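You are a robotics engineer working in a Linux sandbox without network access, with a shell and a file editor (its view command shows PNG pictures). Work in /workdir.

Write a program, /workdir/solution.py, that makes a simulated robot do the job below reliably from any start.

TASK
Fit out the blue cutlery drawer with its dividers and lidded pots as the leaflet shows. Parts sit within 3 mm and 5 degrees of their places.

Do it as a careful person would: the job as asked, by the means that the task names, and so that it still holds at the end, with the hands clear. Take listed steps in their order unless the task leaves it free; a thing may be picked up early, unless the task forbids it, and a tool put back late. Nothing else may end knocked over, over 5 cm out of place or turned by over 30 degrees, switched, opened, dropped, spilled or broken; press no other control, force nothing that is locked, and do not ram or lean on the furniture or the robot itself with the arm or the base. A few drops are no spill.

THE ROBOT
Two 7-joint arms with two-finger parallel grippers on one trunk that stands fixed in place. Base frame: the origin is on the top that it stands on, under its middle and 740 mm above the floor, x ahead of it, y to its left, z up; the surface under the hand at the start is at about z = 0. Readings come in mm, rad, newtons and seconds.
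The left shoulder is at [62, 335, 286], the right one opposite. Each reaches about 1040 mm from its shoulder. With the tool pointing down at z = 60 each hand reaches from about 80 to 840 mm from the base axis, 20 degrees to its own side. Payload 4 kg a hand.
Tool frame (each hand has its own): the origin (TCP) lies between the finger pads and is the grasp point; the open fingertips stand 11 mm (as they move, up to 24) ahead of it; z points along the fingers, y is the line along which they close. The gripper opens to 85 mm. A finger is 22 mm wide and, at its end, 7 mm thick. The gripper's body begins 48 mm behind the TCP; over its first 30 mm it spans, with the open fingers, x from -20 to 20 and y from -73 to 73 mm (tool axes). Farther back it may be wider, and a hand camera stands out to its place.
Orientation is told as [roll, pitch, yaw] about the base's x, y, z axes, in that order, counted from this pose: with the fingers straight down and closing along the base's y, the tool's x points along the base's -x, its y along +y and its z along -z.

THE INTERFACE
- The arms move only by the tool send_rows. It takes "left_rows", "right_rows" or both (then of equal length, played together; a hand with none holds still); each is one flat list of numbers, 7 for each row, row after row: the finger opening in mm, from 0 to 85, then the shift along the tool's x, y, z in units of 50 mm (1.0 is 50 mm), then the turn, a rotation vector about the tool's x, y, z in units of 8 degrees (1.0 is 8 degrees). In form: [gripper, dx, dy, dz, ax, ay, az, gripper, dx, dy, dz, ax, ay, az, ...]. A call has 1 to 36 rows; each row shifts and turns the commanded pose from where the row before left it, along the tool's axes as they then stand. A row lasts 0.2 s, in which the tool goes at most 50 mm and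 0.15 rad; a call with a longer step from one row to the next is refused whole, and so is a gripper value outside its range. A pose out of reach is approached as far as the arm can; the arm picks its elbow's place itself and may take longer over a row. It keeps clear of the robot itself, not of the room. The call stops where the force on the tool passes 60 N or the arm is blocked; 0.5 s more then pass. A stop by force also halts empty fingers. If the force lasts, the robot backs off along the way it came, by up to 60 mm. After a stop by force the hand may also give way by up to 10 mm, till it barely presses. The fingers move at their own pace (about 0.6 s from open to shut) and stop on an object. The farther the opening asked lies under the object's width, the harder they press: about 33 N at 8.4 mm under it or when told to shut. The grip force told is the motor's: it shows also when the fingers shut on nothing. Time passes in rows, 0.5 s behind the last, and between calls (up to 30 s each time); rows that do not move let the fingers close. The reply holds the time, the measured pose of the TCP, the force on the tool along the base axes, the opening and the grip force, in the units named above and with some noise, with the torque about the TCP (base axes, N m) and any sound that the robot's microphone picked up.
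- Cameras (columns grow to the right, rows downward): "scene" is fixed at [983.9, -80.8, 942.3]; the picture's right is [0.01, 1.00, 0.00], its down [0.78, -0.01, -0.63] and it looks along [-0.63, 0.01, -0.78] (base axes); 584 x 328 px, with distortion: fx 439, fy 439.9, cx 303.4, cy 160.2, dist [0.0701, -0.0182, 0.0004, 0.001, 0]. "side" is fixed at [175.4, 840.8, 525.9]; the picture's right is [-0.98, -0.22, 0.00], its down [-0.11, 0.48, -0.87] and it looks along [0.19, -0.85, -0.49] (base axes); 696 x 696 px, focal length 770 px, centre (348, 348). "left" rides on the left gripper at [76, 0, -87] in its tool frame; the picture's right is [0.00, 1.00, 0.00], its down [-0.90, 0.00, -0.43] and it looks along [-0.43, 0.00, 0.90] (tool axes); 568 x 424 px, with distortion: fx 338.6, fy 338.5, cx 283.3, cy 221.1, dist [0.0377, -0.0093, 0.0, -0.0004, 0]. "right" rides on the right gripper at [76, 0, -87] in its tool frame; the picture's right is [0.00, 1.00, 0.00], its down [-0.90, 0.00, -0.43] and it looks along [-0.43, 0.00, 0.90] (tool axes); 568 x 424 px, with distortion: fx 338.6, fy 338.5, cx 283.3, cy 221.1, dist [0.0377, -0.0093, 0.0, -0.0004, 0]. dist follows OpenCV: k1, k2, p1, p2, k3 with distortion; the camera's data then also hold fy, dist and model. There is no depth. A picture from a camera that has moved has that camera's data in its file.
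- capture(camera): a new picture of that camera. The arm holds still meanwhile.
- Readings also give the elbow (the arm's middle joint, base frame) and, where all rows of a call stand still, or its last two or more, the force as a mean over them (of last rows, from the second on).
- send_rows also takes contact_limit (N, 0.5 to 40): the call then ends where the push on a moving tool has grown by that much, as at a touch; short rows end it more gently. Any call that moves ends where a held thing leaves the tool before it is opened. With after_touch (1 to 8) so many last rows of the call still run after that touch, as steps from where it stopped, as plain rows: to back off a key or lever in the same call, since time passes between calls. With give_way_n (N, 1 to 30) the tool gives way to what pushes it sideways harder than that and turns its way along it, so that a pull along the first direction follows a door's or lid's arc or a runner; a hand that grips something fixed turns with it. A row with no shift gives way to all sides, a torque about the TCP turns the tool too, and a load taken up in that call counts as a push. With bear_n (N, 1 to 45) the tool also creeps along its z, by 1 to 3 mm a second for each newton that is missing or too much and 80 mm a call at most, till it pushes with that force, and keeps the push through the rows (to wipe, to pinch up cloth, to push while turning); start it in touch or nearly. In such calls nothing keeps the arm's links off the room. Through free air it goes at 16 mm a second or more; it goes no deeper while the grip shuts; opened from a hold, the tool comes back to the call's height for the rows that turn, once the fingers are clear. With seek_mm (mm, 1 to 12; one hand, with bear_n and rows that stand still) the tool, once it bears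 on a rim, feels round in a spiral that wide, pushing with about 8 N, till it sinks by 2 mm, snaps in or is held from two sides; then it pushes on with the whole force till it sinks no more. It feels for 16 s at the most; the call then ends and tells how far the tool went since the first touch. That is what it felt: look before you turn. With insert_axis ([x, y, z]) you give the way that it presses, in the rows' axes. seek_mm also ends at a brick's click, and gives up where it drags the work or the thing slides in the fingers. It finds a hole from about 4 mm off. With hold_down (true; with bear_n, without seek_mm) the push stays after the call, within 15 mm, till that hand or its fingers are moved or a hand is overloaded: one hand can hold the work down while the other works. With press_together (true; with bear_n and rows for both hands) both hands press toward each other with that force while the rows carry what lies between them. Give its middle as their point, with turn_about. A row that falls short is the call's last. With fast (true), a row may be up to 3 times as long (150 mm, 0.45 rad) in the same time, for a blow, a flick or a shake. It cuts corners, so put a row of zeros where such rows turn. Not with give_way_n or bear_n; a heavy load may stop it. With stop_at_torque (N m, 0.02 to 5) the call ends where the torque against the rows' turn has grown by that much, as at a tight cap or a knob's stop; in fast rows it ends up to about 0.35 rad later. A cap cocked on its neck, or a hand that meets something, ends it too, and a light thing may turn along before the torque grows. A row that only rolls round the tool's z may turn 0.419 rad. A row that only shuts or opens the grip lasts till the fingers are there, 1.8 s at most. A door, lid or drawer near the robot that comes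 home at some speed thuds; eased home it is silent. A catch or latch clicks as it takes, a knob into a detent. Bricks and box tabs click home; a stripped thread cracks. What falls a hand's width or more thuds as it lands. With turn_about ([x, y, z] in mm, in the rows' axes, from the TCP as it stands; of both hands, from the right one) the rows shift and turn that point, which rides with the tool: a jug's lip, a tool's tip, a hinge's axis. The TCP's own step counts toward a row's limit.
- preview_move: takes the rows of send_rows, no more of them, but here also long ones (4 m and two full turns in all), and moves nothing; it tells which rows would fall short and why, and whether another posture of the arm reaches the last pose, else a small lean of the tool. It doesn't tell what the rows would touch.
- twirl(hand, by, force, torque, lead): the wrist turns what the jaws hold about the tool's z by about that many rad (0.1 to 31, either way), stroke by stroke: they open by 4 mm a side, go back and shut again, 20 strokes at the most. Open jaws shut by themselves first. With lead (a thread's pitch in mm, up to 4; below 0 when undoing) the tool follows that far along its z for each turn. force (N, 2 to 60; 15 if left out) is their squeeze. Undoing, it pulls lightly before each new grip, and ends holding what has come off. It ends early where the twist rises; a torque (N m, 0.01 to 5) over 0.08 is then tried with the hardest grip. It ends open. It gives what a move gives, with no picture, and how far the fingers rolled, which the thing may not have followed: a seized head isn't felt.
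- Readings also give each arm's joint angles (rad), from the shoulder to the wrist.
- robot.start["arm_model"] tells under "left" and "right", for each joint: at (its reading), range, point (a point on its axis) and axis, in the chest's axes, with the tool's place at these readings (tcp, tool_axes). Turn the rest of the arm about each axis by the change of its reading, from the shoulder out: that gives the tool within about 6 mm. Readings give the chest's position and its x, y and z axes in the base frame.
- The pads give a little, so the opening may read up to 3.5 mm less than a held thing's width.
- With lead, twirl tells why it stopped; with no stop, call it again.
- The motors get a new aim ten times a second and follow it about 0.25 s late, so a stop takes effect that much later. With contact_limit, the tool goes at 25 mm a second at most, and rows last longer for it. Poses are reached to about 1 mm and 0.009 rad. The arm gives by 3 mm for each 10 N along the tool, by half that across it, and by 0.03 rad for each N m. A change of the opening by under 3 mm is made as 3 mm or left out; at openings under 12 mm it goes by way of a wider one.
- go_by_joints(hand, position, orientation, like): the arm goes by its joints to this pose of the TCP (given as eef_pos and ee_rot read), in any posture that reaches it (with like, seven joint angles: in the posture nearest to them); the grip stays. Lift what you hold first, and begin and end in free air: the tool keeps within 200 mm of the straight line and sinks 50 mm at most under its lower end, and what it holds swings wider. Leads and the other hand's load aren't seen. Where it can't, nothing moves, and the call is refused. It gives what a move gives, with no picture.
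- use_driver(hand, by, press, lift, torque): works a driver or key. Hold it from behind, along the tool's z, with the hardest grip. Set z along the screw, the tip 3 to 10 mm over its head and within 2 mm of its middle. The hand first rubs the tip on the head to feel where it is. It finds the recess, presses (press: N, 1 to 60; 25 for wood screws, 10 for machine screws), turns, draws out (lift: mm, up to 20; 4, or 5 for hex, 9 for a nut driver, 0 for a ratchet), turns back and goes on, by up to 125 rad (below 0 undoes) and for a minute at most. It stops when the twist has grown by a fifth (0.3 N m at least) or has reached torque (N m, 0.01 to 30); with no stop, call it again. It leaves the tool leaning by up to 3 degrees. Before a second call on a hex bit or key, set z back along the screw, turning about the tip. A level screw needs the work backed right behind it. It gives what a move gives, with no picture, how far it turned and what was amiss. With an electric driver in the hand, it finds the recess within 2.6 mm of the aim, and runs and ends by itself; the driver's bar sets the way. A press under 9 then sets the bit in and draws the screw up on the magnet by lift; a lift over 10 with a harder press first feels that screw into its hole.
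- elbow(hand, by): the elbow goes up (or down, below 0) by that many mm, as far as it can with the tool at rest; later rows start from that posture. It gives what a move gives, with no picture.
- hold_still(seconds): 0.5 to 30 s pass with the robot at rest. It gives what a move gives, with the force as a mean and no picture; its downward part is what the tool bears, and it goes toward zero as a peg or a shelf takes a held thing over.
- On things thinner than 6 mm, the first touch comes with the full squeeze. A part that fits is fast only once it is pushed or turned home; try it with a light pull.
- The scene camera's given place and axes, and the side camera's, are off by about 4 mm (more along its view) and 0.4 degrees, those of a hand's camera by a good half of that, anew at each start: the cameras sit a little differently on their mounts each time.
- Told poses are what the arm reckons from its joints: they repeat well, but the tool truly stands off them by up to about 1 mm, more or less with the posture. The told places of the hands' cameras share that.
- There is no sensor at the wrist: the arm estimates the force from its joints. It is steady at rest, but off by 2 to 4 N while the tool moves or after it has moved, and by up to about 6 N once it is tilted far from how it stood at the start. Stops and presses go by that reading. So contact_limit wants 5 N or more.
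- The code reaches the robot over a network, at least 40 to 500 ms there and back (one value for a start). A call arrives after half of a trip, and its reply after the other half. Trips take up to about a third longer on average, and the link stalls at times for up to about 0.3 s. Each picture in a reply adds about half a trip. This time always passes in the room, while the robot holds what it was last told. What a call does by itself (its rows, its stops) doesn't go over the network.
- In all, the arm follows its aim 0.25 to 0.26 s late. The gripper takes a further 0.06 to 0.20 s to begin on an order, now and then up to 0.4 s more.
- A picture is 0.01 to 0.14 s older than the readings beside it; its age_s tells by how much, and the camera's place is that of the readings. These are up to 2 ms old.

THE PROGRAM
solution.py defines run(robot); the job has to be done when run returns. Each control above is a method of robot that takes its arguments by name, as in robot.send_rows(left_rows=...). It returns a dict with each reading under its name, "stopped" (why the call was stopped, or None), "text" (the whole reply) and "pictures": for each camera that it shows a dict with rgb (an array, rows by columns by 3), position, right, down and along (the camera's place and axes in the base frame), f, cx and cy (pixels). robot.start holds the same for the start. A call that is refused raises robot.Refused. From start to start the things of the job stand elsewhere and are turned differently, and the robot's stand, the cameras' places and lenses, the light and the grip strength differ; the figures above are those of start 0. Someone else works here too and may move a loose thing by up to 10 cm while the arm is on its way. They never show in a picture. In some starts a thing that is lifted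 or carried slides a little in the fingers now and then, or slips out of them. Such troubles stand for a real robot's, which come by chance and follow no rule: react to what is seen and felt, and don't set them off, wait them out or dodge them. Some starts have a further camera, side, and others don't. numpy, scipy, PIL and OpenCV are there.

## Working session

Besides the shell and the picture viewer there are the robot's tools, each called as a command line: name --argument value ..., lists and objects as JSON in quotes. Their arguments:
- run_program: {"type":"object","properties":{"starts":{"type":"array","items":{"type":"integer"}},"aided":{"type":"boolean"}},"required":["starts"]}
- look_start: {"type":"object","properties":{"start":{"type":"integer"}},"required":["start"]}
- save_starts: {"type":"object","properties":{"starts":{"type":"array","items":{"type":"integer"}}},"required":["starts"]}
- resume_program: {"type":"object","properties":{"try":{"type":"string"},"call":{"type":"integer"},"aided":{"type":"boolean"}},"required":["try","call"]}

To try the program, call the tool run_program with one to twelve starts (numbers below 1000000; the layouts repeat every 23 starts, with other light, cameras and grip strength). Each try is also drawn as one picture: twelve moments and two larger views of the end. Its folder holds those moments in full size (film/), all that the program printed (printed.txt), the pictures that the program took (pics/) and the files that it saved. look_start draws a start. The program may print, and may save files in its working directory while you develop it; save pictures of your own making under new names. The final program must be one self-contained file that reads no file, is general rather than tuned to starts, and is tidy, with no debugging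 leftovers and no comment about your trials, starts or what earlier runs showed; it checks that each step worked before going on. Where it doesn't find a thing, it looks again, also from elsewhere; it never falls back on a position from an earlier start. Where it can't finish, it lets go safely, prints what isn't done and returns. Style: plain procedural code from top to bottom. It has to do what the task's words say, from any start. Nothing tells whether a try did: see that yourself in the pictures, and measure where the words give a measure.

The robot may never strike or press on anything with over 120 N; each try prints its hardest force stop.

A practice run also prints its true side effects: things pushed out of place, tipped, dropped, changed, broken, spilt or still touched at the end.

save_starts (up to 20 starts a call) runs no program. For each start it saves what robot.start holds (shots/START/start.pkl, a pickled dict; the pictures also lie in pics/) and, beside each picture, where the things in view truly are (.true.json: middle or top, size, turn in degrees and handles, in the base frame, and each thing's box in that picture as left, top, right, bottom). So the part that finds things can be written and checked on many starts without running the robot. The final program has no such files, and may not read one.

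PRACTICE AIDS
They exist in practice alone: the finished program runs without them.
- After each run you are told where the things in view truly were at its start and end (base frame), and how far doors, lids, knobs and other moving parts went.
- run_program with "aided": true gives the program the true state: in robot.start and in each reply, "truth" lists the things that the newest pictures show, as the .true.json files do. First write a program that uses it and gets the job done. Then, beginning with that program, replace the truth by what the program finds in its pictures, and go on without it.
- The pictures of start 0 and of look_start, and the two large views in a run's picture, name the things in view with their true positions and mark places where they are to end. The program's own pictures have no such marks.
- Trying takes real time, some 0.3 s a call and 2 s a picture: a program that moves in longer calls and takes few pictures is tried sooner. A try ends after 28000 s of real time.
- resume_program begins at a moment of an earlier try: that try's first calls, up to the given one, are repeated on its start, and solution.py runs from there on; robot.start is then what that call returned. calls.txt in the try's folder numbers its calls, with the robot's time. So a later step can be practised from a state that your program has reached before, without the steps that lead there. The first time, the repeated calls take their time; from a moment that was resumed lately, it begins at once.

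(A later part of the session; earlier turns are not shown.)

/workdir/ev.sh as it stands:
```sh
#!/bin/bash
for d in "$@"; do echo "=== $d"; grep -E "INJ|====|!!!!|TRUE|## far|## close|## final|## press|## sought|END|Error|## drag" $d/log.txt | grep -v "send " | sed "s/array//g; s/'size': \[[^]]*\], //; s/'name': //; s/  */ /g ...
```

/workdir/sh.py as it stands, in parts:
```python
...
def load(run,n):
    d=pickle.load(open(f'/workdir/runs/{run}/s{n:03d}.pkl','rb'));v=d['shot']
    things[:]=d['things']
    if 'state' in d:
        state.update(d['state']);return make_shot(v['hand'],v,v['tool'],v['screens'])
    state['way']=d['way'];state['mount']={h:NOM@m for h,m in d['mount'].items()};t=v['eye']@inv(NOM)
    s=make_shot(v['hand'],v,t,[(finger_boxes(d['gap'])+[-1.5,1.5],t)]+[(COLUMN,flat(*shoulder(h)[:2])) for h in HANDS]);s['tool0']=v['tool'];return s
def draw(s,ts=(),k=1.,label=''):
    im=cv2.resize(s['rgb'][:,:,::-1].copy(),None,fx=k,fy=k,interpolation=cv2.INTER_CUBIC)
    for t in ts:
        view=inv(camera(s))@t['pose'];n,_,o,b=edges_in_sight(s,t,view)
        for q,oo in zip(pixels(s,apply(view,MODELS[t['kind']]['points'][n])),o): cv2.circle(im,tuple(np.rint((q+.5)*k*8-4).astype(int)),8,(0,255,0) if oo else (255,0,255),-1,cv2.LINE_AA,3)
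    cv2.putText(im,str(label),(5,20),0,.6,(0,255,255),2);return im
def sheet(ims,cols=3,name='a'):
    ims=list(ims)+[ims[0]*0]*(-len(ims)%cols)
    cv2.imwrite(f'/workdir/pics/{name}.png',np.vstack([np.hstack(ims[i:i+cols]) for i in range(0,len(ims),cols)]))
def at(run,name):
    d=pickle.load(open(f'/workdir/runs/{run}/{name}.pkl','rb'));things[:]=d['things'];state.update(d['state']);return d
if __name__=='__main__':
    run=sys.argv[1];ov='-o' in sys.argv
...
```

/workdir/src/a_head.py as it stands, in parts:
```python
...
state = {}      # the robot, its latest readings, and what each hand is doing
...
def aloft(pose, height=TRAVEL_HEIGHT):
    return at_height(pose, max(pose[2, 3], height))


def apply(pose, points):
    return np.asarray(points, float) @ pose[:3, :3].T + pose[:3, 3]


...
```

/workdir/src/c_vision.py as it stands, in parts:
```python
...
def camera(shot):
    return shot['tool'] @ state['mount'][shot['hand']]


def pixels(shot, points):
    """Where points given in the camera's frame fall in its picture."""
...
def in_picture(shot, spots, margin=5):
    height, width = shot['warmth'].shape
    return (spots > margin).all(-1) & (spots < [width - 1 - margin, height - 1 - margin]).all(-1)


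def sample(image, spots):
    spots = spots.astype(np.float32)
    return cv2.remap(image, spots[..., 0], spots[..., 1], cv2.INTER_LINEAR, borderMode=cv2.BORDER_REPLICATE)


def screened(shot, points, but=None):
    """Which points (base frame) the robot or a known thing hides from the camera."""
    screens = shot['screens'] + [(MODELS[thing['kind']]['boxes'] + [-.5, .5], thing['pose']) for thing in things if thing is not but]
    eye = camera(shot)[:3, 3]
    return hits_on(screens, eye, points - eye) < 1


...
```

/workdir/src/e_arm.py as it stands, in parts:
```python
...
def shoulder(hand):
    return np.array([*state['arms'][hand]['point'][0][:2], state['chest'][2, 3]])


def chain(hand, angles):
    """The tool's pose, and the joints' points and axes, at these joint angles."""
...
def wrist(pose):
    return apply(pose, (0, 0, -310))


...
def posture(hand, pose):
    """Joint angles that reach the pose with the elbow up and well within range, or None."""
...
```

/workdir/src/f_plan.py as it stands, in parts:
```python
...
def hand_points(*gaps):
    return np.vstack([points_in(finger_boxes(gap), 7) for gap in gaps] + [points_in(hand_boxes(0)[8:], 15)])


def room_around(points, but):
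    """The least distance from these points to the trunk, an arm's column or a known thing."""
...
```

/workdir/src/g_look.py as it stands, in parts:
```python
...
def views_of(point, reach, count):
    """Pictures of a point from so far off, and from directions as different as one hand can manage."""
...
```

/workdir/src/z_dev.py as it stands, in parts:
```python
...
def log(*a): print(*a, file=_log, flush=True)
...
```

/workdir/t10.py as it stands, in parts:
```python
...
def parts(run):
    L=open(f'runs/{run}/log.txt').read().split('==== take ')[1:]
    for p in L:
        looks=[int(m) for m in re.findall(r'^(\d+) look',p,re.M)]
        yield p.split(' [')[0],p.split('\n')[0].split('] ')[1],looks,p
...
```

```bash
cd /workdir; for s in 3 8 9; do ./ev.sh runs/016_start$s | awk '/INJ/{f=1} f' | awk '/## final/{getline; next} 1' | cut -c1-230; echo; done
```

```text
#### INJECTED DROP long divider [290.6 -31.2 134.7]
!!!! TROUBLE the hand was stopped on its way call 136
==== locate long divider [291.2 -30.9 25. ] call 138
 ## far 0.94 [296.76 -31.02 55.78 | -0.8 -23.4 0.7]
 ## close 0.91 room 0.9 [296.51 -31.10 55.51 | -0.3 -20.7 1.0]
 ## TRUE {'long divider', 'centre': [296.0, -31.0, 78.0], 'yaw': -180.0, 'tilt': 1, 'foot_top_z': [53.0, 103.0]} mine [296.05 -31.09 78. ] x [1. 0. 0.02] up [-0.02 0. 1. ]
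==== plan 4.3s long divider call 166 [('right', ([ 0. , 0. , 41.28]), ([-0., -0., -1.]), ([-0., -1., -0.]), 'w 9 o 29 c 6.4'), None] False [319.70 225.44 0.00 | 0.0 0.0 0.2]
==== take long divider [296.51 -31.10 55.51 | -0.3 -20.7 1.0] right tool [295.66 -31.09 96.78] z [ 0.02 -0. -1. ] width 9 call 166
==== take long divider [319.39 225.49 0.01 | 0.0 -0.6 -1.4] left tool [319.37 225.49 39.29] z [ 0. 0. -1.] width 9 call 195
==== take long divider [309.90 310.14 0.19 | -2.4 -0.6 -0.3] left tool [309.88 310.23 39.47] z [ 0. -0. -1.] width 9 call 232
#### INJECTED DROP long divider [296.8 109.1 135. ]
!!!! TROUBLE the hand was stopped on its way call 253
==== locate long divider [296.2 109.7 25. ] call 255
 ## far 0.96 [292.00 113.44 55.88 | -4.1 -18.6 -23.3]
 ## close 0.94 room -1.5 [291.76 113.81 56.56 | 1.0 -18.2 -23.3]
 ## TRUE {'long divider', 'centre': [292.0, 113.0, 78.0], 'yaw': 179.0, 'tilt': 1, 'foot_top_z': [53.0, 103.0]} mine [291.35 113.79 79.05] x [ 1. -0.02 0.02] up [-0.02 -0. 1. ]
==== plan 0.8s long divider call 282 [('left', ([ 0. , 0. , 41.28]), ([-0., -0., -1.]), ([-0., -1., -0.]), 'w 9 o 29 c 6.0'), None] False [319.68 225.14 0.00 | 0.0 0.0 0.5]
==== take long divider [291.76 113.81 56.56 | 1.0 -18.2 -23.3] left tool [291.01 113.78 97.83] z [ 0.02 0. -1. ] width 9 call 282
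==== take long divider [309.75 355.37 -0.30 | 0.4 -0.5 -1.1] left tool [309.73 355.36 38.98] z [ 0. 0. -1.] width 9 call 310
==== take long divider [320.46 224.93 -0.02 | 0.0 -1.3 -2.0] left tool [320.41 224.93 39.26] z [ 0. 0. -1.] width 9 call 348
#### INJECTED DROP long divider [301.4 133.6 135.1]
!!!! TROUBLE the hand was stopped on its way call 368
==== locate long divider [301.3 133.1 25. ] call 370
 ## far 0.97 [294.61 133.45 58.70 | 1535.5 -0.3 31.1]
 ## close 0.93 room -1.2 [294.42 133.55 59.14 | 1541.2 -1.0 31.1]
 ## TRUE {'long divider', 'centre': [295.0, 111.0, 60.0], 'yaw': -179.0, 'tilt': 90, 'foot_top_z': [53.0, 67.0]} mine [294.84 111.07 59.81] x [1. 0.02 0.02] up [ 0.02 -1. 0.03]
==== plan 2.0s long divider call 398 [('left', ([100. , 19.36, 22.5 ]), ([ 0., -1., 0.]), ([0., 0., 1.]), 'w 45 o 65 c 22.0'), ('right', ([ 0. , 0. , 41.28]), ([-0., -0., -1.]), ([0., 1., 0.]), 'w 9 o 31 c 2.1')] [387.11 15.71 232
==== take long divider [294.42 133.55 59.14 | 1541.2 -1.0 31.1] left tool [394.4 113.59 81.18] z [ 0.02 -0.03 -1. ] width 45 call 398
==== take long divider [324.19 225.68 -0.00 | -1.3 0.2 3140.2] right tool [324.16 225.68 39.28] z [ 0. -0. -1.] width 9 call 443
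 ## press [-0.12 -1.15 -1.02 | -0.0 -0.0 -0.0]
==== take short divider [270.06 -299.83 -0.39 | -0.2 0.5 1571.9] left tool [ 270.07 -299.81 42.89] z [-0. -0. -1.] width 9 call 487
 ## press [-0.09 -0.56 -0.72 | -0.0 0.0 0.0]
==== take short divider [220.10 -299.64 -0.49 | 1.5 1.2 1569.2] left tool [ 220.19 -295.17 44.81] z [-0. -0.26 -0.97] width 9 call 530
 ## press [-0.08 -0.60 -0.53 | 0.3 -2.0 -1.0]
==== take pot [327.04 -402.87 -0.48 | -4.7 5.5 901.1] right tool [ 327.24 -402.41 71.19] z [-0. -0.01 -1. ] width 57 call 569
#### INJECTED DROP pot [ 283. -287.6 166.8]
!!!! TROUBLE the hand was stopped on its way call 586
==== locate pot [ 282.5 -287.9 25. ] call 588
 ## far 0.95 [283.56 -288.95 11.15 | -6.2 -27.0 -2913.4]
 ## close 0.82 room -0.9 [283.36 -288.84 11.47 | -17.7 -4.5 -1339.0]
 ## TRUE {'beech pot', 'centre': [284.0, -288.0, 44.0], 'yaw': -77.0, 'tilt': 0, 'foot_top_z': [12.0, 76.0]} mine [ 283.58 -288.35 43.46] x [ 0.23 -0.97 0.01] up [0.01 0.02 1. ]
==== plan 5.5s pot call 621 [('right', ([ 0. , 20. , 55.67]), ([ 0., 0., -1.]), ([1., 0., 0.]), 'w 57 o 77 c 6.6'), None] False [350.06 -225.36 0.00 | 0.0 0.0 -1570.1]
==== take pot [283.36 -288.84 11.47 | -17.7 -4.5 -1339.0] right tool [ 303.21 -283.39 66.92] z [-0.01 -0.02 -1. ] width 57 call 621
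==== take pot [351.07 -224.81 -0.43 | -2.2 2.2 -1571.5] right tool [ 351.28 -224.81 71.24] z [-0. -0. -1.] width 57 call 648
!!!! TROUBLE the pot could not be lifted call 663
==== locate pot [ 349.8 -224.7 25. ] call 665
 ## far 0.98 [353.03 -225.56 -0.14 | -5.9 4.7 1570.2]
 ## close 0.88 room -0.5 [353.01 -225.50 -0.28 | 2.5 -9.9 -3141.3]
 ## TRUE {'beech pot', 'centre': [353.0, -226.0, 32.0], 'yaw': -90.0, 'tilt': 0, 'foot_top_z': [0.0, 64.0]} mine [ 353.01 -225.5 32. ] x [-1. -0. -0.] up [ 0. -0. 1.]
==== take pot [353.01 -225.50 0.00 | -0.0 -0.0 -3141.3] right tool [ 353.01 -225.5 71.67] z [ 0. 0. -1.] width 57 call 702
==== take pot [217.43 -432.25 -0.27 | -4.0 2.8 135.0] right tool [ 220.22 -431.59 73.25] z [-0.21 -0.03 -0.98] width 57 call 734
#### INJECTED DROP pot [ 218. -431.4 110.7]
!!!! TROUBLE the pot could not be lifted call 748
==== locate pot [ 218.3 -431.1 25. ] call 750
 ## far 0.97 [217.34 -431.91 0.01 | -9.3 3.6 107.9]
 ## close 0.88 room -0.5 [216.90 -431.54 -0.09 | -11.7 4.1 -1464.6]
 ## TRUE {'beech pot', 'centre': [217.0, -432.0, 32.0], 'yaw': 96.0, 'tilt': 0, 'foot_top_z': [0.0, 64.0]} mine [ 216.9 -431.54 32. ] x [ 0.11 -0.99 0. ] up [0. 0. 1.]
==== take pot [216.90 -431.54 0.00 | 0.0 0.0 -1464.6] right tool [ 219.52 -431.26 73.53] z [-0.21 -0.02 -0.98] width 57 call 788
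==== take lid [449.27 -234.64 -0.20 | -0.4 0.8 598.4] right tool [ 449.29 -234.62 36.57] z [-0. -0. -1.] width 16 call 824
#### INJECTED DROP lid [199.4 -46. 132.2]
!!!! TROUBLE the hand was stopped on its way call 846
==== locate lid [199.3 -46.4 25. ] call 848
 ## far 0.45 [295.02 -47.80 55.68 | 1286.2 -300.9 396.6]
 ## close 0.37 room -4.0 [301.14 16.37 2.43 | -61.7 359.8 3100.2]
 ## far 0.55 [259.67 -49.25 70.57 | 1030.4 -1025.9 1310.0]
 ## close 0.55 room -4.5 [214.95 -102.16 36.86 | -62.6 1478.8 -36.1]
 ## far 0.57 [541.91 -194.41 48.56 | -1414.3 1510.7 -1035.3]
 ## close 0.49 room 15.4 [542.03 -194.31 45.91 | -1405.6 1508.9 -1063.7]
 ## far 0.51 [262.57 19.45 40.29 | 1007.7 986.6 -1282.2]
 ## close 0.38 room -3.7 [254.94 -87.14 32.06 | 16.6 -143.9 3132.0]
 ## far 0.00 [252.16 -122.02 0.10 | -16.7 -521.2 -3097.1]
 ## far 0.54 [301.56 16.85 36.83 | 1250.0 -8.7 -32.7]
 ## close 0.39 room 2.1 [294.12 -44.64 60.34 | 1017.2 -971.2 1294.5]
 ## far 0.56 [546.56 -193.73 45.88 | 2701.4 -77.4 1559.4]
 ## close 0.41 room 17.3 [547.07 -193.59 47.06 | 2714.1 -76.3 1504.9]
 ## far 0.50 [182.85 630.89 21.13 | -937.4 -947.3 -1368.5]
 ## close 0.36 room -3.2 [230.59 636.46 25.91 | -25.1 2203.9 2216.6]
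 ## far 0.38 [124.59 -640.26 20.94 | 1321.8 -1233.9 1099.8]
 ## far 0.52 [435.35 629.59 24.03 | -51.9 1817.4 2488.5]
 ## close 0.40 room -2.0 [374.34 652.49 26.65 | 61.1 -2008.5 2375.5]
 ## far 0.41 [547.34 -777.32 29.18 | -1699.4 -624.9 -1579.9]
END 2 undone

#### INJECTED DROP pot [ 379.7 -254.3 166.5]
!!!! TROUBLE the hand was stopped on its way call 322
==== locate pot [ 379.4 -254.5 25. ] call 324
 ## far 0.92 [276.74 -224.68 33.04 | 1858.3 -320.0 1748.2]
 ## close 0.96 room -1.3 [330.12 -259.43 33.28 | -627.3 -1449.8 -267.2]
 ## TRUE {'beech pot', 'centre': [303.0, -243.0, 34.0], 'yaw': 57.0, 'tilt': 90, 'foot_top_z': [0.0, 69.0]} mine [ 303.33 -241.93 33.19] x [0.13 0.2 0.97] up [-0.84 0.55 -0. ]
==== plan 5.6s pot call 357 [('left', ([20.17, 0. , 32. ]), ([-1., 0., 0.]), ([-0., -1., -0.]), 'w 57 o 77 c 6.7'), ('right', ([ 0. , -0. , 55.67]), ([ 0., 0., -1.]), ([1., 0., 0.]), 'w 57 o 79 c 2.9')] [386.11 23.86 245.44 | 287.
==== take pot [330.12 -259.43 33.28 | -627.3 -1449.8 -267.2] left tool [ 305.89 -237.92 52.79] z [-0.13 -0.2 -0.97] width 57 call 357
==== take pot [351.76 -224.08 -0.39 | -1.9 1.5 -1567.9] right tool [ 351.91 -224.06 71.28] z [-0. -0. -1.] width 57 call 400
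==== take pot [388.58 -395.39 -0.07 | -2.3 0.7 6.3] right tool [ 388.63 -395.23 71.6 ] z [-0. -0. -1.] width 57 call 435
#### INJECTED DROP pot [ 324.6 -304. 166.8]
!!!! TROUBLE the hand was stopped on its way call 454
==== locate pot [ 324.1 -304. 25. ] call 456
 ## far 0.95 [441.91 -298.09 27.74 | 1842.7 606.8 -1839.5]
 ## close 0.89 room -1.3 [391.13 -336.78 27.81 | -1845.5 -646.8 -1858.3]
 ## TRUE {'beech pot', 'centre': [416.0, -318.0, 29.0], 'yaw': -59.0, 'tilt': 90, 'foot_top_z': [0.0, 57.0]} mine [ 416.54 -317.32 27.82] x [-0.01 0.02 1. ] up [0.79 0.61 0. ]
==== plan 1.2s pot call 489 [('right', ([20.17, 0. , 32. ]), ([-1., 0., 0.]), ([0., 1., 0.]), 'w 57 o 77 c 6.2'), ('left', ([ 0. , -0. , 55.67]), ([ 0., 0., -1.]), ([1., 0., 0.]), 'w 57 o 79 c 2.9')] [370.00 -23.86 241.87 | -613.9
==== take pot [391.13 -336.78 27.81 | -1845.5 -646.8 -1858.3] right tool [ 416.28 -316.99 47.98] z [ 0.01 -0.02 -1. ] width 57 call 489
==== take pot [349.74 -224.68 -0.31 | -0.6 -2.4 -3139.4] right tool [ 349.77 -224.57 71.36] z [-0. -0. -1.] width 57 call 533
 ## sought [-0.40 -1.84 3.53 | 7.0 0.3 2.4]
 ## press [0.23 0.27 -0.99 | 2.0 -0.0 0.0]
==== take lid [412.73 -557.53 0.09 | 0.1 0.1 1503.0] right tool [ 412.73 -557.53 36.86] z [-0. 0. -1.] width 16 call 572
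==== take lid [-4.91 -239.93 -0.01 | 0.0 -0.3 1372.5] right tool [ -9.41 -233.19 39.08] z [ 0.26 -0.39 -0.88] width 16 call 611
#### INJECTED DROP lid [ 156.9 -120.1 134.2]
!!!! TROUBLE the hand was stopped on its way call 632
==== locate lid [ 156.6 -120.8 25. ] call 634
 ## far 0.73 [31.50 -129.96 10.63 | 803.7 -231.3 2452.0]
!!!! TROUBLE the arm found no way call 654
!!!! TROUBLE the arm found no way call 654
!!!! TROUBLE the arm found no way call 654
 ## close 0.60 room -1.9 [31.67 -130.00 11.62 | 816.5 -260.9 2445.1]
 ## TRUE {'walnut lid', 'centre': [33.0, -131.0, 15.0], 'yaw': 146.0, 'tilt': 144, 'foot_top_z': [-12.0, 43.0]} mine [ 38.14 -134.43 21.99] x [-0.67 0.43 0.6 ] up [ 0.5 -0.34 0.8 ]
==== plan 4.4s lid call 654 [('left', ([ 0. , 1.34, 38.65]), ([ 0. , 0.26, -0.97]), ([1., 0., 0.]), 'w 16 o 36 c 19.0'), None] False [349.19 -224.48 0.00 | -0.0 -0.0 -3139.1]
==== take lid [31.67 -130.00 11.62 | 816.5 -260.9 2445.1] left tool [ 50.18 -144.29 42.42] z [-0.62 0.11 -0.77] width 16 call 654
!!!! TROUBLE the arm found no way call 654
==== locate lid [ 34.16 -131.7 25. ] call 654
!!!! TROUBLE the arm found no way call 655
!!!! TROUBLE the arm found no way call 655
 ## far 0.56 [39.14 -134.69 24.40 | -2319.2 -1210.4 438.0]
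!!!! TROUBLE the arm found no way call 669
!!!! TROUBLE the arm found no way call 669
!!!! TROUBLE the arm found no way call 669
 ## close 0.44 room 2.1 [38.06 -136.38 28.11 | -2288.5 -1206.3 393.4]
!!!! TROUBLE the arm found no way call 670
!!!! TROUBLE the arm found no way call 670
!!!! TROUBLE the arm found no way call 670
 ## far 0.65 [30.00 -132.24 11.13 | -382.7 664.0 -2075.0]
!!!! TROUBLE the arm found no way call 681
!!!! TROUBLE the arm found no way call 681
!!!! TROUBLE the arm found no way call 681
 ## close 0.61 room 0.2 [31.29 -130.47 13.62 | -380.0 682.5 -2079.6]
 ## TRUE {'walnut lid', 'centre': [33.0, -131.0, 15.0], 'yaw': 146.0, 'tilt': 144, 'foot_top_z': [-12.0, 43.0]} mine [ 37.81 -134.71 24.04] x [-0.56 -0.83 0.01] up [ 0.5 -0.33 0.8 ]
==== plan 4.0s lid call 681 [('left', ([ 1.34, 0. , 38.65]), ([ 0.26, 0. , -0.97]), ([-0., -1., -0.]), 'w 16 o 36 c 17.6'), None] False [349.19 -224.48 0.00 | 0.0 0.0 -1568.3]
==== take lid [31.29 -130.47 13.62 | -380.0 682.5 -2079.6] left tool [ 49.93 -144.17 44.62] z [-0.63 0.1 -0.77] width 16 call 681
!!!! TROUBLE the arm found no way call 681
==== locate lid [ 33.8 -132.1 25. ] call 681
!!!! TROUBLE the arm found no way call 682
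!!!! TROUBLE the arm found no way call 682
 ## far 0.54 [38.26 -135.39 25.27 | -2764.1 867.8 859.8]
!!!! TROUBLE the arm found no way call 696
!!!! TROUBLE the arm found no way call 696
!!!! TROUBLE the arm found no way call 696
 ## close 0.48 room 1.0 [38.49 -136.06 27.13 | -2730.6 851.6 854.3]
!!!! TROUBLE the arm found no way call 697
 ## far 0.59 [32.54 -128.47 15.29 | 183.7 604.9 -572.2]
!!!! TROUBLE the arm found no way call 712
!!!! TROUBLE the arm found no way call 712
!!!! TROUBLE the arm found no way call 712
 ## close 0.60 room -0.4 [31.39 -130.10 13.23 | 175.1 631.3 -579.7]
 ## TRUE {'walnut lid', 'centre': [33.0, -131.0, 15.0], 'yaw': 146.0, 'tilt': 144, 'foot_top_z': [-12.0, 43.0]} mine [ 37.98 -134.33 23.62] x [ 0.66 -0.46 -0.6 ] up [ 0.51 -0.33 0.8 ]
==== plan 3.9s lid call 712 [('left', ([ 0. , -1.34, 38.65]), ([-0. , -0.26, -0.97]), ([-1., -0., -0.]), 'w 16 o 36 c 18.0'), None] False [349.19 -224.48 0.00 | 0.0 0.0 2.5]
==== take lid [31.39 -130.10 13.23 | 175.1 631.3 -579.7] left tool [ 50.21 -143.78 44.13] z [-0.63 0.1 -0.77] width 16 call 712
!!!! TROUBLE the arm found no way call 712
==== locate lid [ 33.93 -131.72 25. ] call 712
!!!! TROUBLE the arm found no way call 713
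 ## far 0.57 [40.10 -135.12 22.60 | -749.7 -2469.7 -208.6]
!!!! TROUBLE the arm found no way call 730
!!!! TROUBLE the arm found no way call 730
!!!! TROUBLE the arm found no way call 730
 ## close 0.51 room -2.8 [40.51 -135.66 23.59 | -774.4 -2445.2 -184.5]
!!!! TROUBLE the arm found no way call 731
!!!! TROUBLE the arm found no way call 731
!!!! TROUBLE the arm found no way call 731
 ## far 0.60 [30.37 -132.51 10.80 | 798.8 -212.3 2449.7]
!!!! TROUBLE the arm found no way call 737
 ## close 0.54 room 0.0 [31.25 -130.22 13.57 | -379.8 704.0 -2070.1]
 ## far 0.61 [31.53 -131.67 5.16 | -54.0 50.9 2566.8]
!!!! TROUBLE the arm found no way call 770
 ## close 0.44 room -3.1 [38.82 -135.16 22.61 | 1288.4 -2418.6 -806.2]
 ## far 0.52 [181.83 59.04 16.75 | 92.7 1070.1 -2913.6]
 ## close 0.41 room -3.7 [185.43 34.85 31.64 | -2134.7 -2103.2 -92.1]
 ## far 0.62 [546.16 -252.08 27.40 | 2825.3 -207.6 574.0]
 ## close 0.52 room 30.0 [557.79 -254.15 55.93 | -1596.4 100.8 2650.3]
 ## far 0.64 [540.66 -250.44 45.75 | 47.6 2147.8 -83.3]
 ## close 0.50 room 16.3 [540.51 -250.94 46.69 | 57.4 2161.4 -85.8]
 ## far 0.44 [125.05 -640.75 23.33 | 1678.4 3.0 8.1]
 ## far 0.47 [601.35 14.29 24.75 | 878.5 2729.1 -511.1]
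 ## close 0.46 room 10.4 [546.71 -59.47 46.46 | 1792.5 1249.8 1083.8]
 ## far 0.58 [537.78 -282.99 44.40 | 1608.4 1493.2 686.7]
 ## close 0.41 room 13.0 [537.67 -283.14 45.32 | 1638.9 1486.9 704.4]
 ## far 0.51 [191.71 629.38 24.81 | -966.6 -972.6 -1350.4]
 ## close 0.30 room -3.3 [228.27 636.33 25.57 | -15.8 2209.6 2219.2]
 ## far 0.49 [457.52 630.51 22.92 | -1233.2 12.8 -12.5]
 ## close 0.39 room -3.6 [346.61 653.00 23.62 | 1078.6 -1085.0 1280.2]
END 1 undone

#### INJECTED DROP pot [ 401.9 -313.3 166. ]
!!!! TROUBLE the hand was stopped on its way call 329
==== locate pot [ 401.4 -313. 25. ] call 331
 ## far 1.00 [403.26 -305.33 -0.63 | -4.2 1.5 2237.0]
 ## close 0.87 room -4.1 [403.11 -305.43 -0.56 | -0.6 -0.7 -2475.5]
 ## TRUE {'beech pot', 'centre': [403.0, -306.0, 32.0], 'yaw': 38.0, 'tilt': 0, 'foot_top_z': [0.0, 64.0]} mine [ 403.11 -305.43 32. ] x [-0.79 -0.62 -0. ] up [ 0. -0. 1.]
==== take pot [403.11 -305.43 0.00 | -0.0 -0.0 -2475.5] right tool [ 403.11 -305.43 71.67] z [ 0. 0. -1.] width 57 call 368
 ## press [0.04 0.18 -0.79 | 0.0 -3.0 0.0]
==== take pot [189.11 -468.69 -0.34 | -0.7 2.3 1407.7] right tool [ 191.79 -468.98 73.19] z [-0.21 0.03 -0.98] width 57 call 403
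#### INJECTED DROP pot [ 196.7 -427.2 168.5]
!!!! TROUBLE the hand was stopped on its way call 418
==== locate pot [ 197. -427.2 25. ] call 420
 ## far 0.98 [179.76 -445.24 -1.06 | -1.9 10.9 2215.7]
 ## close 0.90 room -0.7 [179.75 -444.78 -0.55 | 3.9 4.3 2214.6]
 ## TRUE {'beech pot', 'centre': [180.0, -445.0, 32.0], 'yaw': -53.0, 'tilt': 0, 'foot_top_z': [0.0, 64.0]} mine [ 179.75 -444.78 32. ] x [-0.6 0.8 0. ] up [0. 0. 1.]
==== take pot [179.75 -444.78 0.00 | 0.0 0.0 2214.6] right tool [ 181.85 -447.58 73.94] z [-0.17 0.22 -0.96] width 57 call 457
 ## press [-1.39 0.54 -0.55 | 1.0 0.0 -0.0]
==== take lid [227.32 -577.46 -0.07 | 0.0 -0.3 331.8] right tool [ 227.31 -577.46 36.69] z [ 0. 0. -1.] width 16 call 495
!!!! TROUBLE the lid could not be lifted call 510
==== locate lid [ 227. -575.6 25. ] call 512
 ## far 0.93 [229.18 -577.27 -0.51 | -16.4 -0.2 1816.6]
 ## close 0.81 room -1.1 [228.98 -577.33 -0.57 | -10.6 -20.3 1817.2]
 ## TRUE {'walnut lid', 'centre': [229.0, -577.0, 13.0], 'yaw': 14.0, 'tilt': 0, 'foot_top_z': [0.0, 26.0]} mine [ 228.98 -577.33 13. ] x [-0.24 0.97 0. ] up [0. 0. 1.]
==== take lid [228.98 -577.33 0.00 | 0.0 0.0 1817.3] right tool [ 228.98 -577.33 36.76] z [ 0. 0. -1.] width 16 call 550
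==== take lid [459.82 -617.62 -0.03 | -0.5 -0.1 551.6] right tool [ 460.79 -618.31 37.44] z [-0.06 0.04 -1. ] width 16 call 587
#### INJECTED DROP lid [ 236.4 -203.5 128.4]
!!!! TROUBLE the lid has slipped out of the fingers call 613
==== locate lid [ 236.7 -203.7 25. ] call 615
 ## far 0.41 [343.73 -216.69 74.38 | 1293.9 -22.3 36.0]
 ## far 0.53 [187.68 -223.35 28.32 | 1740.3 1669.7 848.8]
 ## close 0.83 room -2.8 [196.55 -200.85 35.61 | 1213.9 1204.2 1219.1]
 ## TRUE {'walnut lid', 'centre': [236.0, -202.0, 80.0], 'yaw': 0.0, 'tilt': 0, 'foot_top_z': [67.0, 93.0]} mine [ 209.55 -200.83 35.64] x [-0. 1. 0.01] up [1. 0. 0.]
==== plan 4.4s lid call 661 None None None
END 1 undone
```

```bash
cd /workdir; cat > t20.py <<'E'
from sh import *
import re
def looks(run,n0,k): return [int(l.split()[0]) for l in open(f'runs/{run}/log.txt') if re.match(r'\d+ look',l) and int(l.split()[0])>n0][:k]
if __name__=='__main__':
  ims=[]
  for run,n0,c,k in (('016_start3',848,(188,-34,83),4),('016_start9',615,(236,-202,80),4),('016_start9',645,(236,-202,80),4),('016_start8',634,(33,-131,15),6)):
    for n in looks(run,n0,k):
        s=load(run,n);p=pixels(s,apply(inv(camera(s)),c));r=int(75*s['f']/norm(camera(s)[:3,3]-c))
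        im=cv2.getRectSubPix(s['rgb'][:,:,::-1].copy(),(2*r,2*r),tuple(map(float,p)));im=cv2.resize(im,(330,330),interpolation=cv2.INTER_CUBIC);cv2.putText(im,f'{run[-1]} {n}',(5,20),0,.6,(0,255,255),2);ims.append(im)
  sheet(ims,6)
E
python t20.py
```

```text
(no output)
```

View /workdir/pics/a.png

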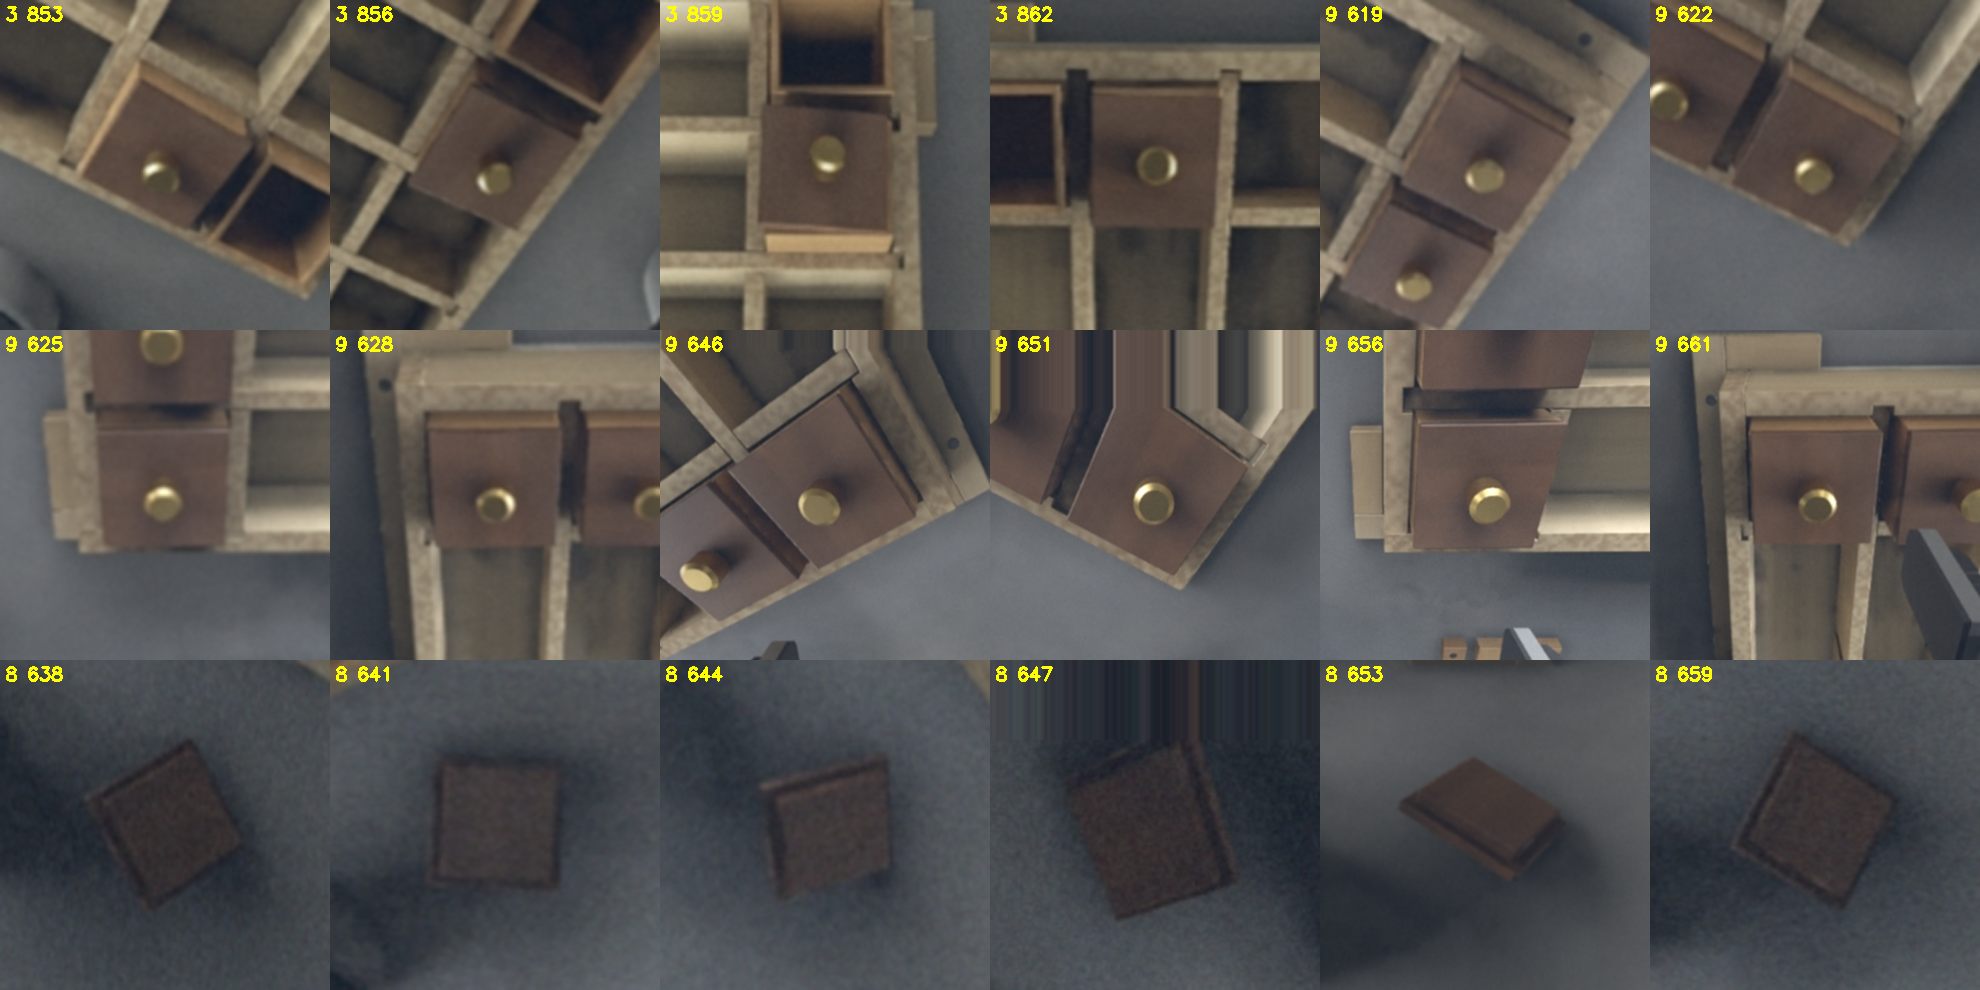

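```bash
cd /workdir; cat > t21.py <<'E'
from sh import *
from t20 import looks
import os
rows={}
def add(s,name,t,pts,run):
    P=apply(t['pose'],pts);q=pixels(s,apply(inv(camera(s)),P));ok=in_picture(s,q)&(apply(inv(camera(s)),P)[:,2]>30)
    ok&=~screened(s,P+[0,0,.8] if name!='x' else P,None)
    if ok.sum()<3:return
    c=sample(s['soft'],q[None,ok])[0];rows.setdefault((run,s['hand'],name),[]).append(np.median(c,0))
ring=np.array([(np.cos(a),np.sin(a),0) for a in np.arange(16)*np.pi/8])
for run in ('016_start3','016_start8','016_start9','015_start5','015_start7','014_start1'):
  for n in looks(run,70,400)[::2]:
    s=load(run,n);s['soft']=cv2.GaussianBlur(s['rgb'].astype(np.float32),(0,0),1.5)
    for t in things:
        if t is state.get('part'):continue
        if t['kind']=='lid': add(s,'lid',t,ring*21+(0,0,10.2),run);add(s,'knob',t,ring*3+(0,0,26.2),run)
        if t['kind']=='pot': add(s,'potside',t,[(x*29.3,y*29.3,z) for x,y in((1,0),(0,1),(-1,0),(0,-1)) for z in (20,30,40,50,58)],run);add(s,'potin',t,ring*10+(0,0,4.5),run)
        if t['kind']=='long divider': add(s,'div',t,[(x,y*5.3,z) for x in(-110,-30,0,100) for y in(-1,1) for z in (15,30)],run)
        if t['kind']=='drawer': add(s,'floor',t,[(x,y,9) for x in (-30,0,90) for y in(-103,-34,34,103)],run);add(s,'table',t,[(x,y,0) for x in (-100,-50,0,50,100) for y in(-200,200)],run)
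    f=np.median(s['soft'][380:420,20:60].reshape(-1,3),0);rows.setdefault((run,s['hand'],'finger'),[]).append(f)
for k in sorted(rows):
    c=np.array(rows[k]);l=np.log(c+3);a,b=100*(l[:,0]-l[:,1]),100*(l[:,1]-l[:,2])
    if len(c)>3: print(k[0][-6:],k[1][0],'%-8s'%k[2],'%3d'%len(c),'rg',np.percentile(a,(5,50,95)).round(),'gb',np.percentile(b,(5,50,95)).round(),'v',np.percentile(c.mean(1),(5,50,95)).round())
E
python t21.py | grep -v finger
```

```text
start1 l div       16 rg [2. 4. 8.] gb [ 5. 13. 15.] v [ 64. 103. 158.]
start1 l floor     10 rg [-5.  0.  5.] gb [-1.  4. 11.] v [ 73.  93. 137.]
start1 l table      9 rg [-9. -4. -3.] gb [-11.  -2.  -1.] v [ 57. 107. 116.]
start5 l div       19 rg [ 9. 13. 19.] gb [ 5. 14. 23.] v [ 47.  70. 175.]
start5 l floor      9 rg [ 3.  9. 13.] gb [ 5. 10. 18.] v [ 66.  89. 123.]
start5 l table      8 rg [1. 3. 6.] gb [-4.  1.  5.] v [ 58.  86. 112.]
start5 r div       33 rg [ 8. 11. 15.] gb [10. 15. 21.] v [ 68.  90. 120.]
start5 r floor     18 rg [-1.  8. 11.] gb [ 2.  9. 18.] v [ 69.  91. 145.]
start5 r knob       5 rg [12. 14. 16.] gb [14. 22. 31.] v [ 71.  72. 100.]
start5 r lid        9 rg [19. 21. 22.] gb [ 8. 11. 14.] v [68. 73. 83.]
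start5 r table     13 rg [-6. -0.  4.] gb [-7. -1.  5.] v [ 58.  92. 132.]
start7 l div       37 rg [ 2.  5. 11.] gb [10. 14. 23.] v [ 72. 103. 206.]
start7 l floor     13 rg [-4.  3.  5.] gb [ 1.  8. 15.] v [ 75. 111. 170.]
start7 l table     13 rg [-6. -5. -1.] gb [-4. -3.  1.] v [ 83. 108. 150.]
start7 r div       36 rg [ 6. 10. 11.] gb [15. 21. 22.] v [ 71.  84. 105.]
start7 r floor     29 rg [-0.  3.  4.] gb [ 4.  8. 11.] v [ 61.  66. 121.]
start7 r knob      46 rg [ 9. 10. 11.] gb [35. 37. 38.] v [ 95. 106. 119.]
start7 r lid       50 rg [15. 18. 18.] gb [10. 11. 12.] v [69. 75. 82.]
start7 r potside   27 rg [15. 15. 16.] gb [23. 23. 25.] v [108. 116. 138.]
start7 r table     31 rg [-6. -4. -4.] gb [-3.  4.  5.] v [ 69.  84. 126.]
start3 l div       66 rg [ 6.  8. 12.] gb [ 8. 17. 21.] v [ 58.  81. 140.]
start3 l floor     32 rg [-2.  4.  8.] gb [-1.  9. 17.] v [ 55.  73. 134.]
start3 l lid        4 rg [15. 18. 18.] gb [2. 7. 9.] v [57. 62. 63.]
start3 l potin     18 rg [-20.  10.  20.] gb [-26.  -3.  18.] v [32. 51. 74.]
start3 l potside   17 rg [11. 15. 19.] gb [ 7. 17. 31.] v [ 56.  67. 159.]
start3 l table     30 rg [-8. -2.  4.] gb [-7.  2.  7.] v [ 58. 105. 126.]
start3 r div       58 rg [10. 15. 17.] gb [12. 20. 25.] v [ 64.  80. 127.]
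start3 r floor     25 rg [ 3.  9. 12.] gb [ 3. 12. 19.] v [ 63.  83. 144.]
start3 r knob      30 rg [ 8. 14. 15.] gb [16. 29. 35.] v [ 63.  77. 101.]
start3 r lid       44 rg [14. 19. 22.] gb [-2.  7. 11.] v [52. 64. 77.]
start3 r potin      8 rg [-11.   6.  23.] gb [-24. -19.  13.] v [36. 39. 73.]
start3 r potside   18 rg [14. 22. 23.] gb [ 8. 30. 32.] v [ 56. 118. 171.]
start3 r table     40 rg [-5. -2.  8.] gb [-7. -4.  8.] v [ 57.  65. 126.]
start8 l div       45 rg [ 6.  8. 13.] gb [ 9. 16. 19.] v [ 58. 103. 135.]
start8 l floor     21 rg [-1.  8. 10.] gb [ 2. 13. 16.] v [ 64.  72. 147.]
start8 l knob       5 rg [10. 12. 15.] gb [22. 26. 35.] v [69. 75. 82.]
start8 l lid        8 rg [19. 20. 21.] gb [ 9. 11. 12.] v [66. 69. 80.]
start8 l potside   12 rg [ 7. 14. 22.] gb [-9. 11. 24.] v [ 41.  60. 100.]
start8 l table     18 rg [-5. -1.  0.] gb [-6.  0.  1.] v [ 70. 108. 120.]
start8 r div       40 rg [ 5.  8. 12.] gb [ 4. 14. 18.] v [ 56.  75. 118.]
start8 r floor     17 rg [2. 5. 7.] gb [ 2. 11. 13.] v [60. 70. 98.]
start8 r knob       9 rg [ 5.  8. 10.] gb [13. 24. 30.] v [ 56.  71. 146.]
start8 r lid       18 rg [ 9. 15. 17.] gb [0. 5. 7.] v [57. 69. 84.]
start8 r potin     10 rg [-5.  1. 13.] gb [-24. -22.  -4.] v [32. 36. 57.]
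start8 r potside   16 rg [ 8. 13. 17.] gb [ 0. 12. 26.] v [ 47.  74. 128.]
start8 r table     27 rg [-10.  -8.  -6.] gb [-11.  -9.  -7.] v [55. 62. 79.]
start9 l div       11 rg [ 4.  8. 10.] gb [ 2. 11. 15.] v [ 59.  93. 137.]
start9 l floor      8 rg [-1.  3.  9.] gb [-1.  2. 10.] v [ 69. 101. 136.]
start9 l table      6 rg [-4. -1.  1.] gb [-8. -5. -2.] v [ 53.  84. 119.]
start9 r div       38 rg [ 5.  7. 13.] gb [10. 13. 18.] v [ 70.  99. 124.]
start9 r floor     20 rg [2. 6. 7.] gb [ 1. 10. 11.] v [70. 85. 98.]
start9 r knob      18 rg [ 4. 10. 12.] gb [12. 27. 33.] v [ 78. 102. 183.]
start9 r lid       23 rg [10. 17. 19.] gb [1. 7. 8.] v [74. 81. 98.]
start9 r potin     12 rg [-0. 15. 19.] gb [-19.   6.   7.] v [45. 76. 85.]
start9 r potside   23 rg [ 4. 16. 20.] gb [-3. 10. 24.] v [ 61.  78. 175.]
start9 r table     22 rg [-7. -6. -3.] gb [-9. -7.  0.] v [62. 72. 84.]
```

```bash
cd /workdir; cat > t18.py <<'E'
import sh
from sh import *
sh.jaws=lambda *a:None
def lf(h,p):
    q=posture(h,aloft(p));_,pts,_=chain(h,q)
    line=np.linspace(shoulder(h),wrist(p),50)[:,:2]
    print(h,p[:3,3],'z',p[:3,2],'wrist',wrist(p),q,'room %.0f'%room_around(apply(p,hand_points(85)),None),'line %.0f'%norm(line,axis=1).min(),'hand %.0f'%norm(apply(p,hand_points(85))[:,:2],axis=1).min())
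sh.look_from=lf
at('016_start8','at634');views_of(np.array((156.6,-120.8,25)),400,4);print();views_of(np.array((34.,-131,14)),210,4);print();views_of(np.array((34.16,-131.7,25)),400,4)
E
python t18.py; grep -A60 "call 634" runs/016_start8/log.txt | grep -v "send\|look" | cut -c1-120 | head -60
```

```text
right [ 106.81 -147.34  322.14] z [ 0.21  0.12 -0.97] wrist [  41.86 -184.84  622.93] [ 1.69 -0.4   0.    2.13  0.23  1.32 -1.21] room 30 line 190 hand 106
right [ 217.61 -153.82  319.39] z [-0.15  0.09 -0.98] wrist [ 264.23 -180.73  624.68] [ 0.63 -0.12  0.    1.95 -0.16  1.39 -1.11] room 30 line 302 hand 238
right [189.62 -59.79 319.39] z [-0.09 -0.15 -0.98] wrist [216.53 -13.17 624.68] [ 1.11  0.12  0.    1.71 -0.01  1.49 -0.06] room 30 line 200 hand 124
right [  97.5  -157.13  319.39] z [ 0.15  0.09 -0.98] wrist [  50.88 -184.04  624.68] [ 1.62 -0.4   0.    2.13  0.16  1.34  2.01] room 30 line 191 hand 110

left [ -84.44 -129.99  144.14] z [ 0.62 -0.   -0.79] wrist [-275.3  -129.99  388.43] [ 2.2   0.74  0.    1.26  0.52  1.57 -2.32] room 30 line 146 hand 101
left [  88.91 -132.01  149.9 ] z [-0.24  0.   -0.97] wrist [ 163.91 -132.01  450.69] [ 1.35  0.47  0.    1.56 -0.26  1.18  1.9 ] room 30 line 131 hand 92
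left [108.07 -89.4  148.78] z [-0.38 -0.22 -0.9 ] wrist [225.76 -21.45 427.4 ] [ 1.13  0.33  0.    1.88 -0.56  0.98  1.82] room 25 line 195 hand 75
left [ 152.44 -132.01  144.14] z [-0.62  0.   -0.79] wrist [ 343.3  -132.01  388.43] [ 1.02  0.68  0.    1.38 -0.55  1.48  2.29] room 30 line 224 hand 146

right [-138.21 -129.79  273.51] z [ 0.62 -0.   -0.79] wrist [-329.07 -129.79  517.8 ] [ 2.66  0.4   0.    1.69  0.29  1.65 -2.73] room 30 line 266 hand 133
right [   4.31 -179.58  322.14] z [ 0.12  0.21 -0.97] wrist [ -33.19 -244.53  622.93] [ 2.39 -0.46  0.    2.16  0.24  1.39 -1.38] room 30 line 247 hand 87
right [ 103.5  -129.79  319.39] z [-0.17  0.   -0.98] wrist [ 157.33 -129.79  624.68] [ 1.11 -0.2   0.    2.01 -0.16  1.41 -1.08] room 30 line 204 hand 109
right [ -24.94 -168.03  319.39] z [ 0.15  0.09 -0.98] wrist [ -71.56 -194.94  624.68] [ 2.34 -0.29  0.    2.07  0.17  1.41  1.3 ] room 30 line 208 hand 112
==== locate lid [ 156.6 -120.8   25. ] call 634
636 1139.3 r go_b 0  [107.1, -147.2, 322.2] [0.003, 0.242, -2.616] F [1.4, -0.4, -1.0] 85.3  
639 1143.9 r go_b 0  [217.8, -153.5, 319.1] [0.002, -0.173, 2.618] F [1.3, 0.0, 0.0] 85.3  
642 1149.1 r go_b 0  [189.5, -59.5, 318.9] [0.003, -0.171, -2.098] F [2.9, -1.3, 1.0] 85.3  
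645 1157.2 r go_b 0  [97.5, -156.6, 319.1] [-0.005, -0.175, 0.525] F [1.1, 0.4, 0.0] 85.3  
  ## far 0.73 [31.50 -129.96 10.63 | 803.7 -231.3 2452.0]
649 1169.8 r go_b 0  [309.8, -549.9, 329.6] [0.0, 0.0, 2.443] F [0.7, 0.0, -0.2] 85.3  
650 1179.5 l go_b 0  [-83.9, -130.4, 219.9] [-0.003, 0.666, -3.14] F [0.4, 1.0, -3.4] 85.3  
654 go_by_joints EXC Refused('it found no way there; nothing moved')
654 go_by_joints EXC Refused('it found no way there; nothing moved')
654 go_by_joints EXC Refused('it found no way there; nothing moved')
!!!! TROUBLE the arm found no way call 654
654 go_by_joints EXC Refused('it found no way there; nothing moved')
654 go_by_joints EXC Refused('it found no way there; nothing moved')
654 go_by_joints EXC Refused('it found no way there; nothing moved')
!!!! TROUBLE the arm found no way call 654
654 go_by_joints EXC Refused('it found no way there; nothing moved')
654 go_by_joints EXC Refused('it found no way there; nothing moved')
654 go_by_joints EXC Refused('it found no way there; nothing moved')
!!!! TROUBLE the arm found no way call 654
  ## close 0.60 room -1.9 [31.67 -130.00 11.62 | 816.5 -260.9 2445.1]
  ## TRUE {'name': 'walnut lid', 'centre': [33.0, -131.0, 15.0], 'size': [57.0, 57.0, 26.0], 'yaw': 146.0, 'tilt': 144, 
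==== plan 4.4s lid call 654 [('left', array([ 0.  ,  1.34, 38.65]), array([ 0.  ,  0.26, -0.97]), array([1., 0., 0.]), '
==== take lid [31.67 -130.00 11.62 | 816.5 -260.9 2445.1] left tool [  50.18 -144.29   42.42] z [-0.62  0.11 -0.77] widt
654 go_by_joints EXC Refused('it found no way there; nothing moved')
654 go_by_joints EXC Refused('it found no way there; nothing moved')
654 go_by_joints EXC Refused('it found no way there; nothing moved')
!!!! TROUBLE the arm found no way call 654
==== locate lid [  34.16 -131.7    25.  ] call 654
655 go_by_joints EXC Refused('it found no way there; nothing moved')
655 go_by_joints EXC Refused('it found no way there; nothing moved')
655 go_by_joints EXC Refused('it found no way there; nothing moved')
!!!! TROUBLE the arm found no way call 655
655 go_by_joints EXC Refused('it found no way there; nothing moved')
655 go_by_joints EXC Refused('it found no way there; nothing moved')
655 go_by_joints EXC Refused('it found no way there; nothing moved')
!!!! TROUBLE the arm found no way call 655
656 1215.1 l go_b 0  [309.9, 549.9, 329.9] [-0.002, -0.002, -2.446] F [1.0, -1.5, -1.6] 85.3  
657 1220.7 r go_b 0  [102.9, -129.9, 319.5] [0.0, -0.176, 3.14] F [1.6, -1.3, -0.8] 85.3  
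660 1229.8 r go_b 0  [-25.3, -167.6, 319.2] [-0.005, -0.173, 0.522] F [2.1, -0.7, 0.1] 85.3  
  ## far 0.56 [39.14 -134.69 24.40 | -2319.2 -1210.4 438.0]
```

```bash
cd /workdir; cat > t22.py <<'E'
from sh import *
ims=[]
for run,n in (('016_start3',853),('016_start9',619),('016_start9',651),('016_start8',638),('016_start8',647),('016_start8',653),('013_start0',391),('016_start3',867)):
    try: s=load(run,n)
    except Exception as e: print(e);continue
    w,y=(cv2.GaussianBlur(s[k],(0,0),1.2) for k in('warmth','yellow'))
    m=np.clip((w-2*y-.004)/.012,0,1)*np.clip((w-.01)/.02,0,1)
    ims+=[draw(s,(),1,n),cv2.cvtColor(np.uint8(255*m),cv2.COLOR_GRAY2BGR)]
sheet(ims,4)
E
python t22.py
```

```text
(no output)
```

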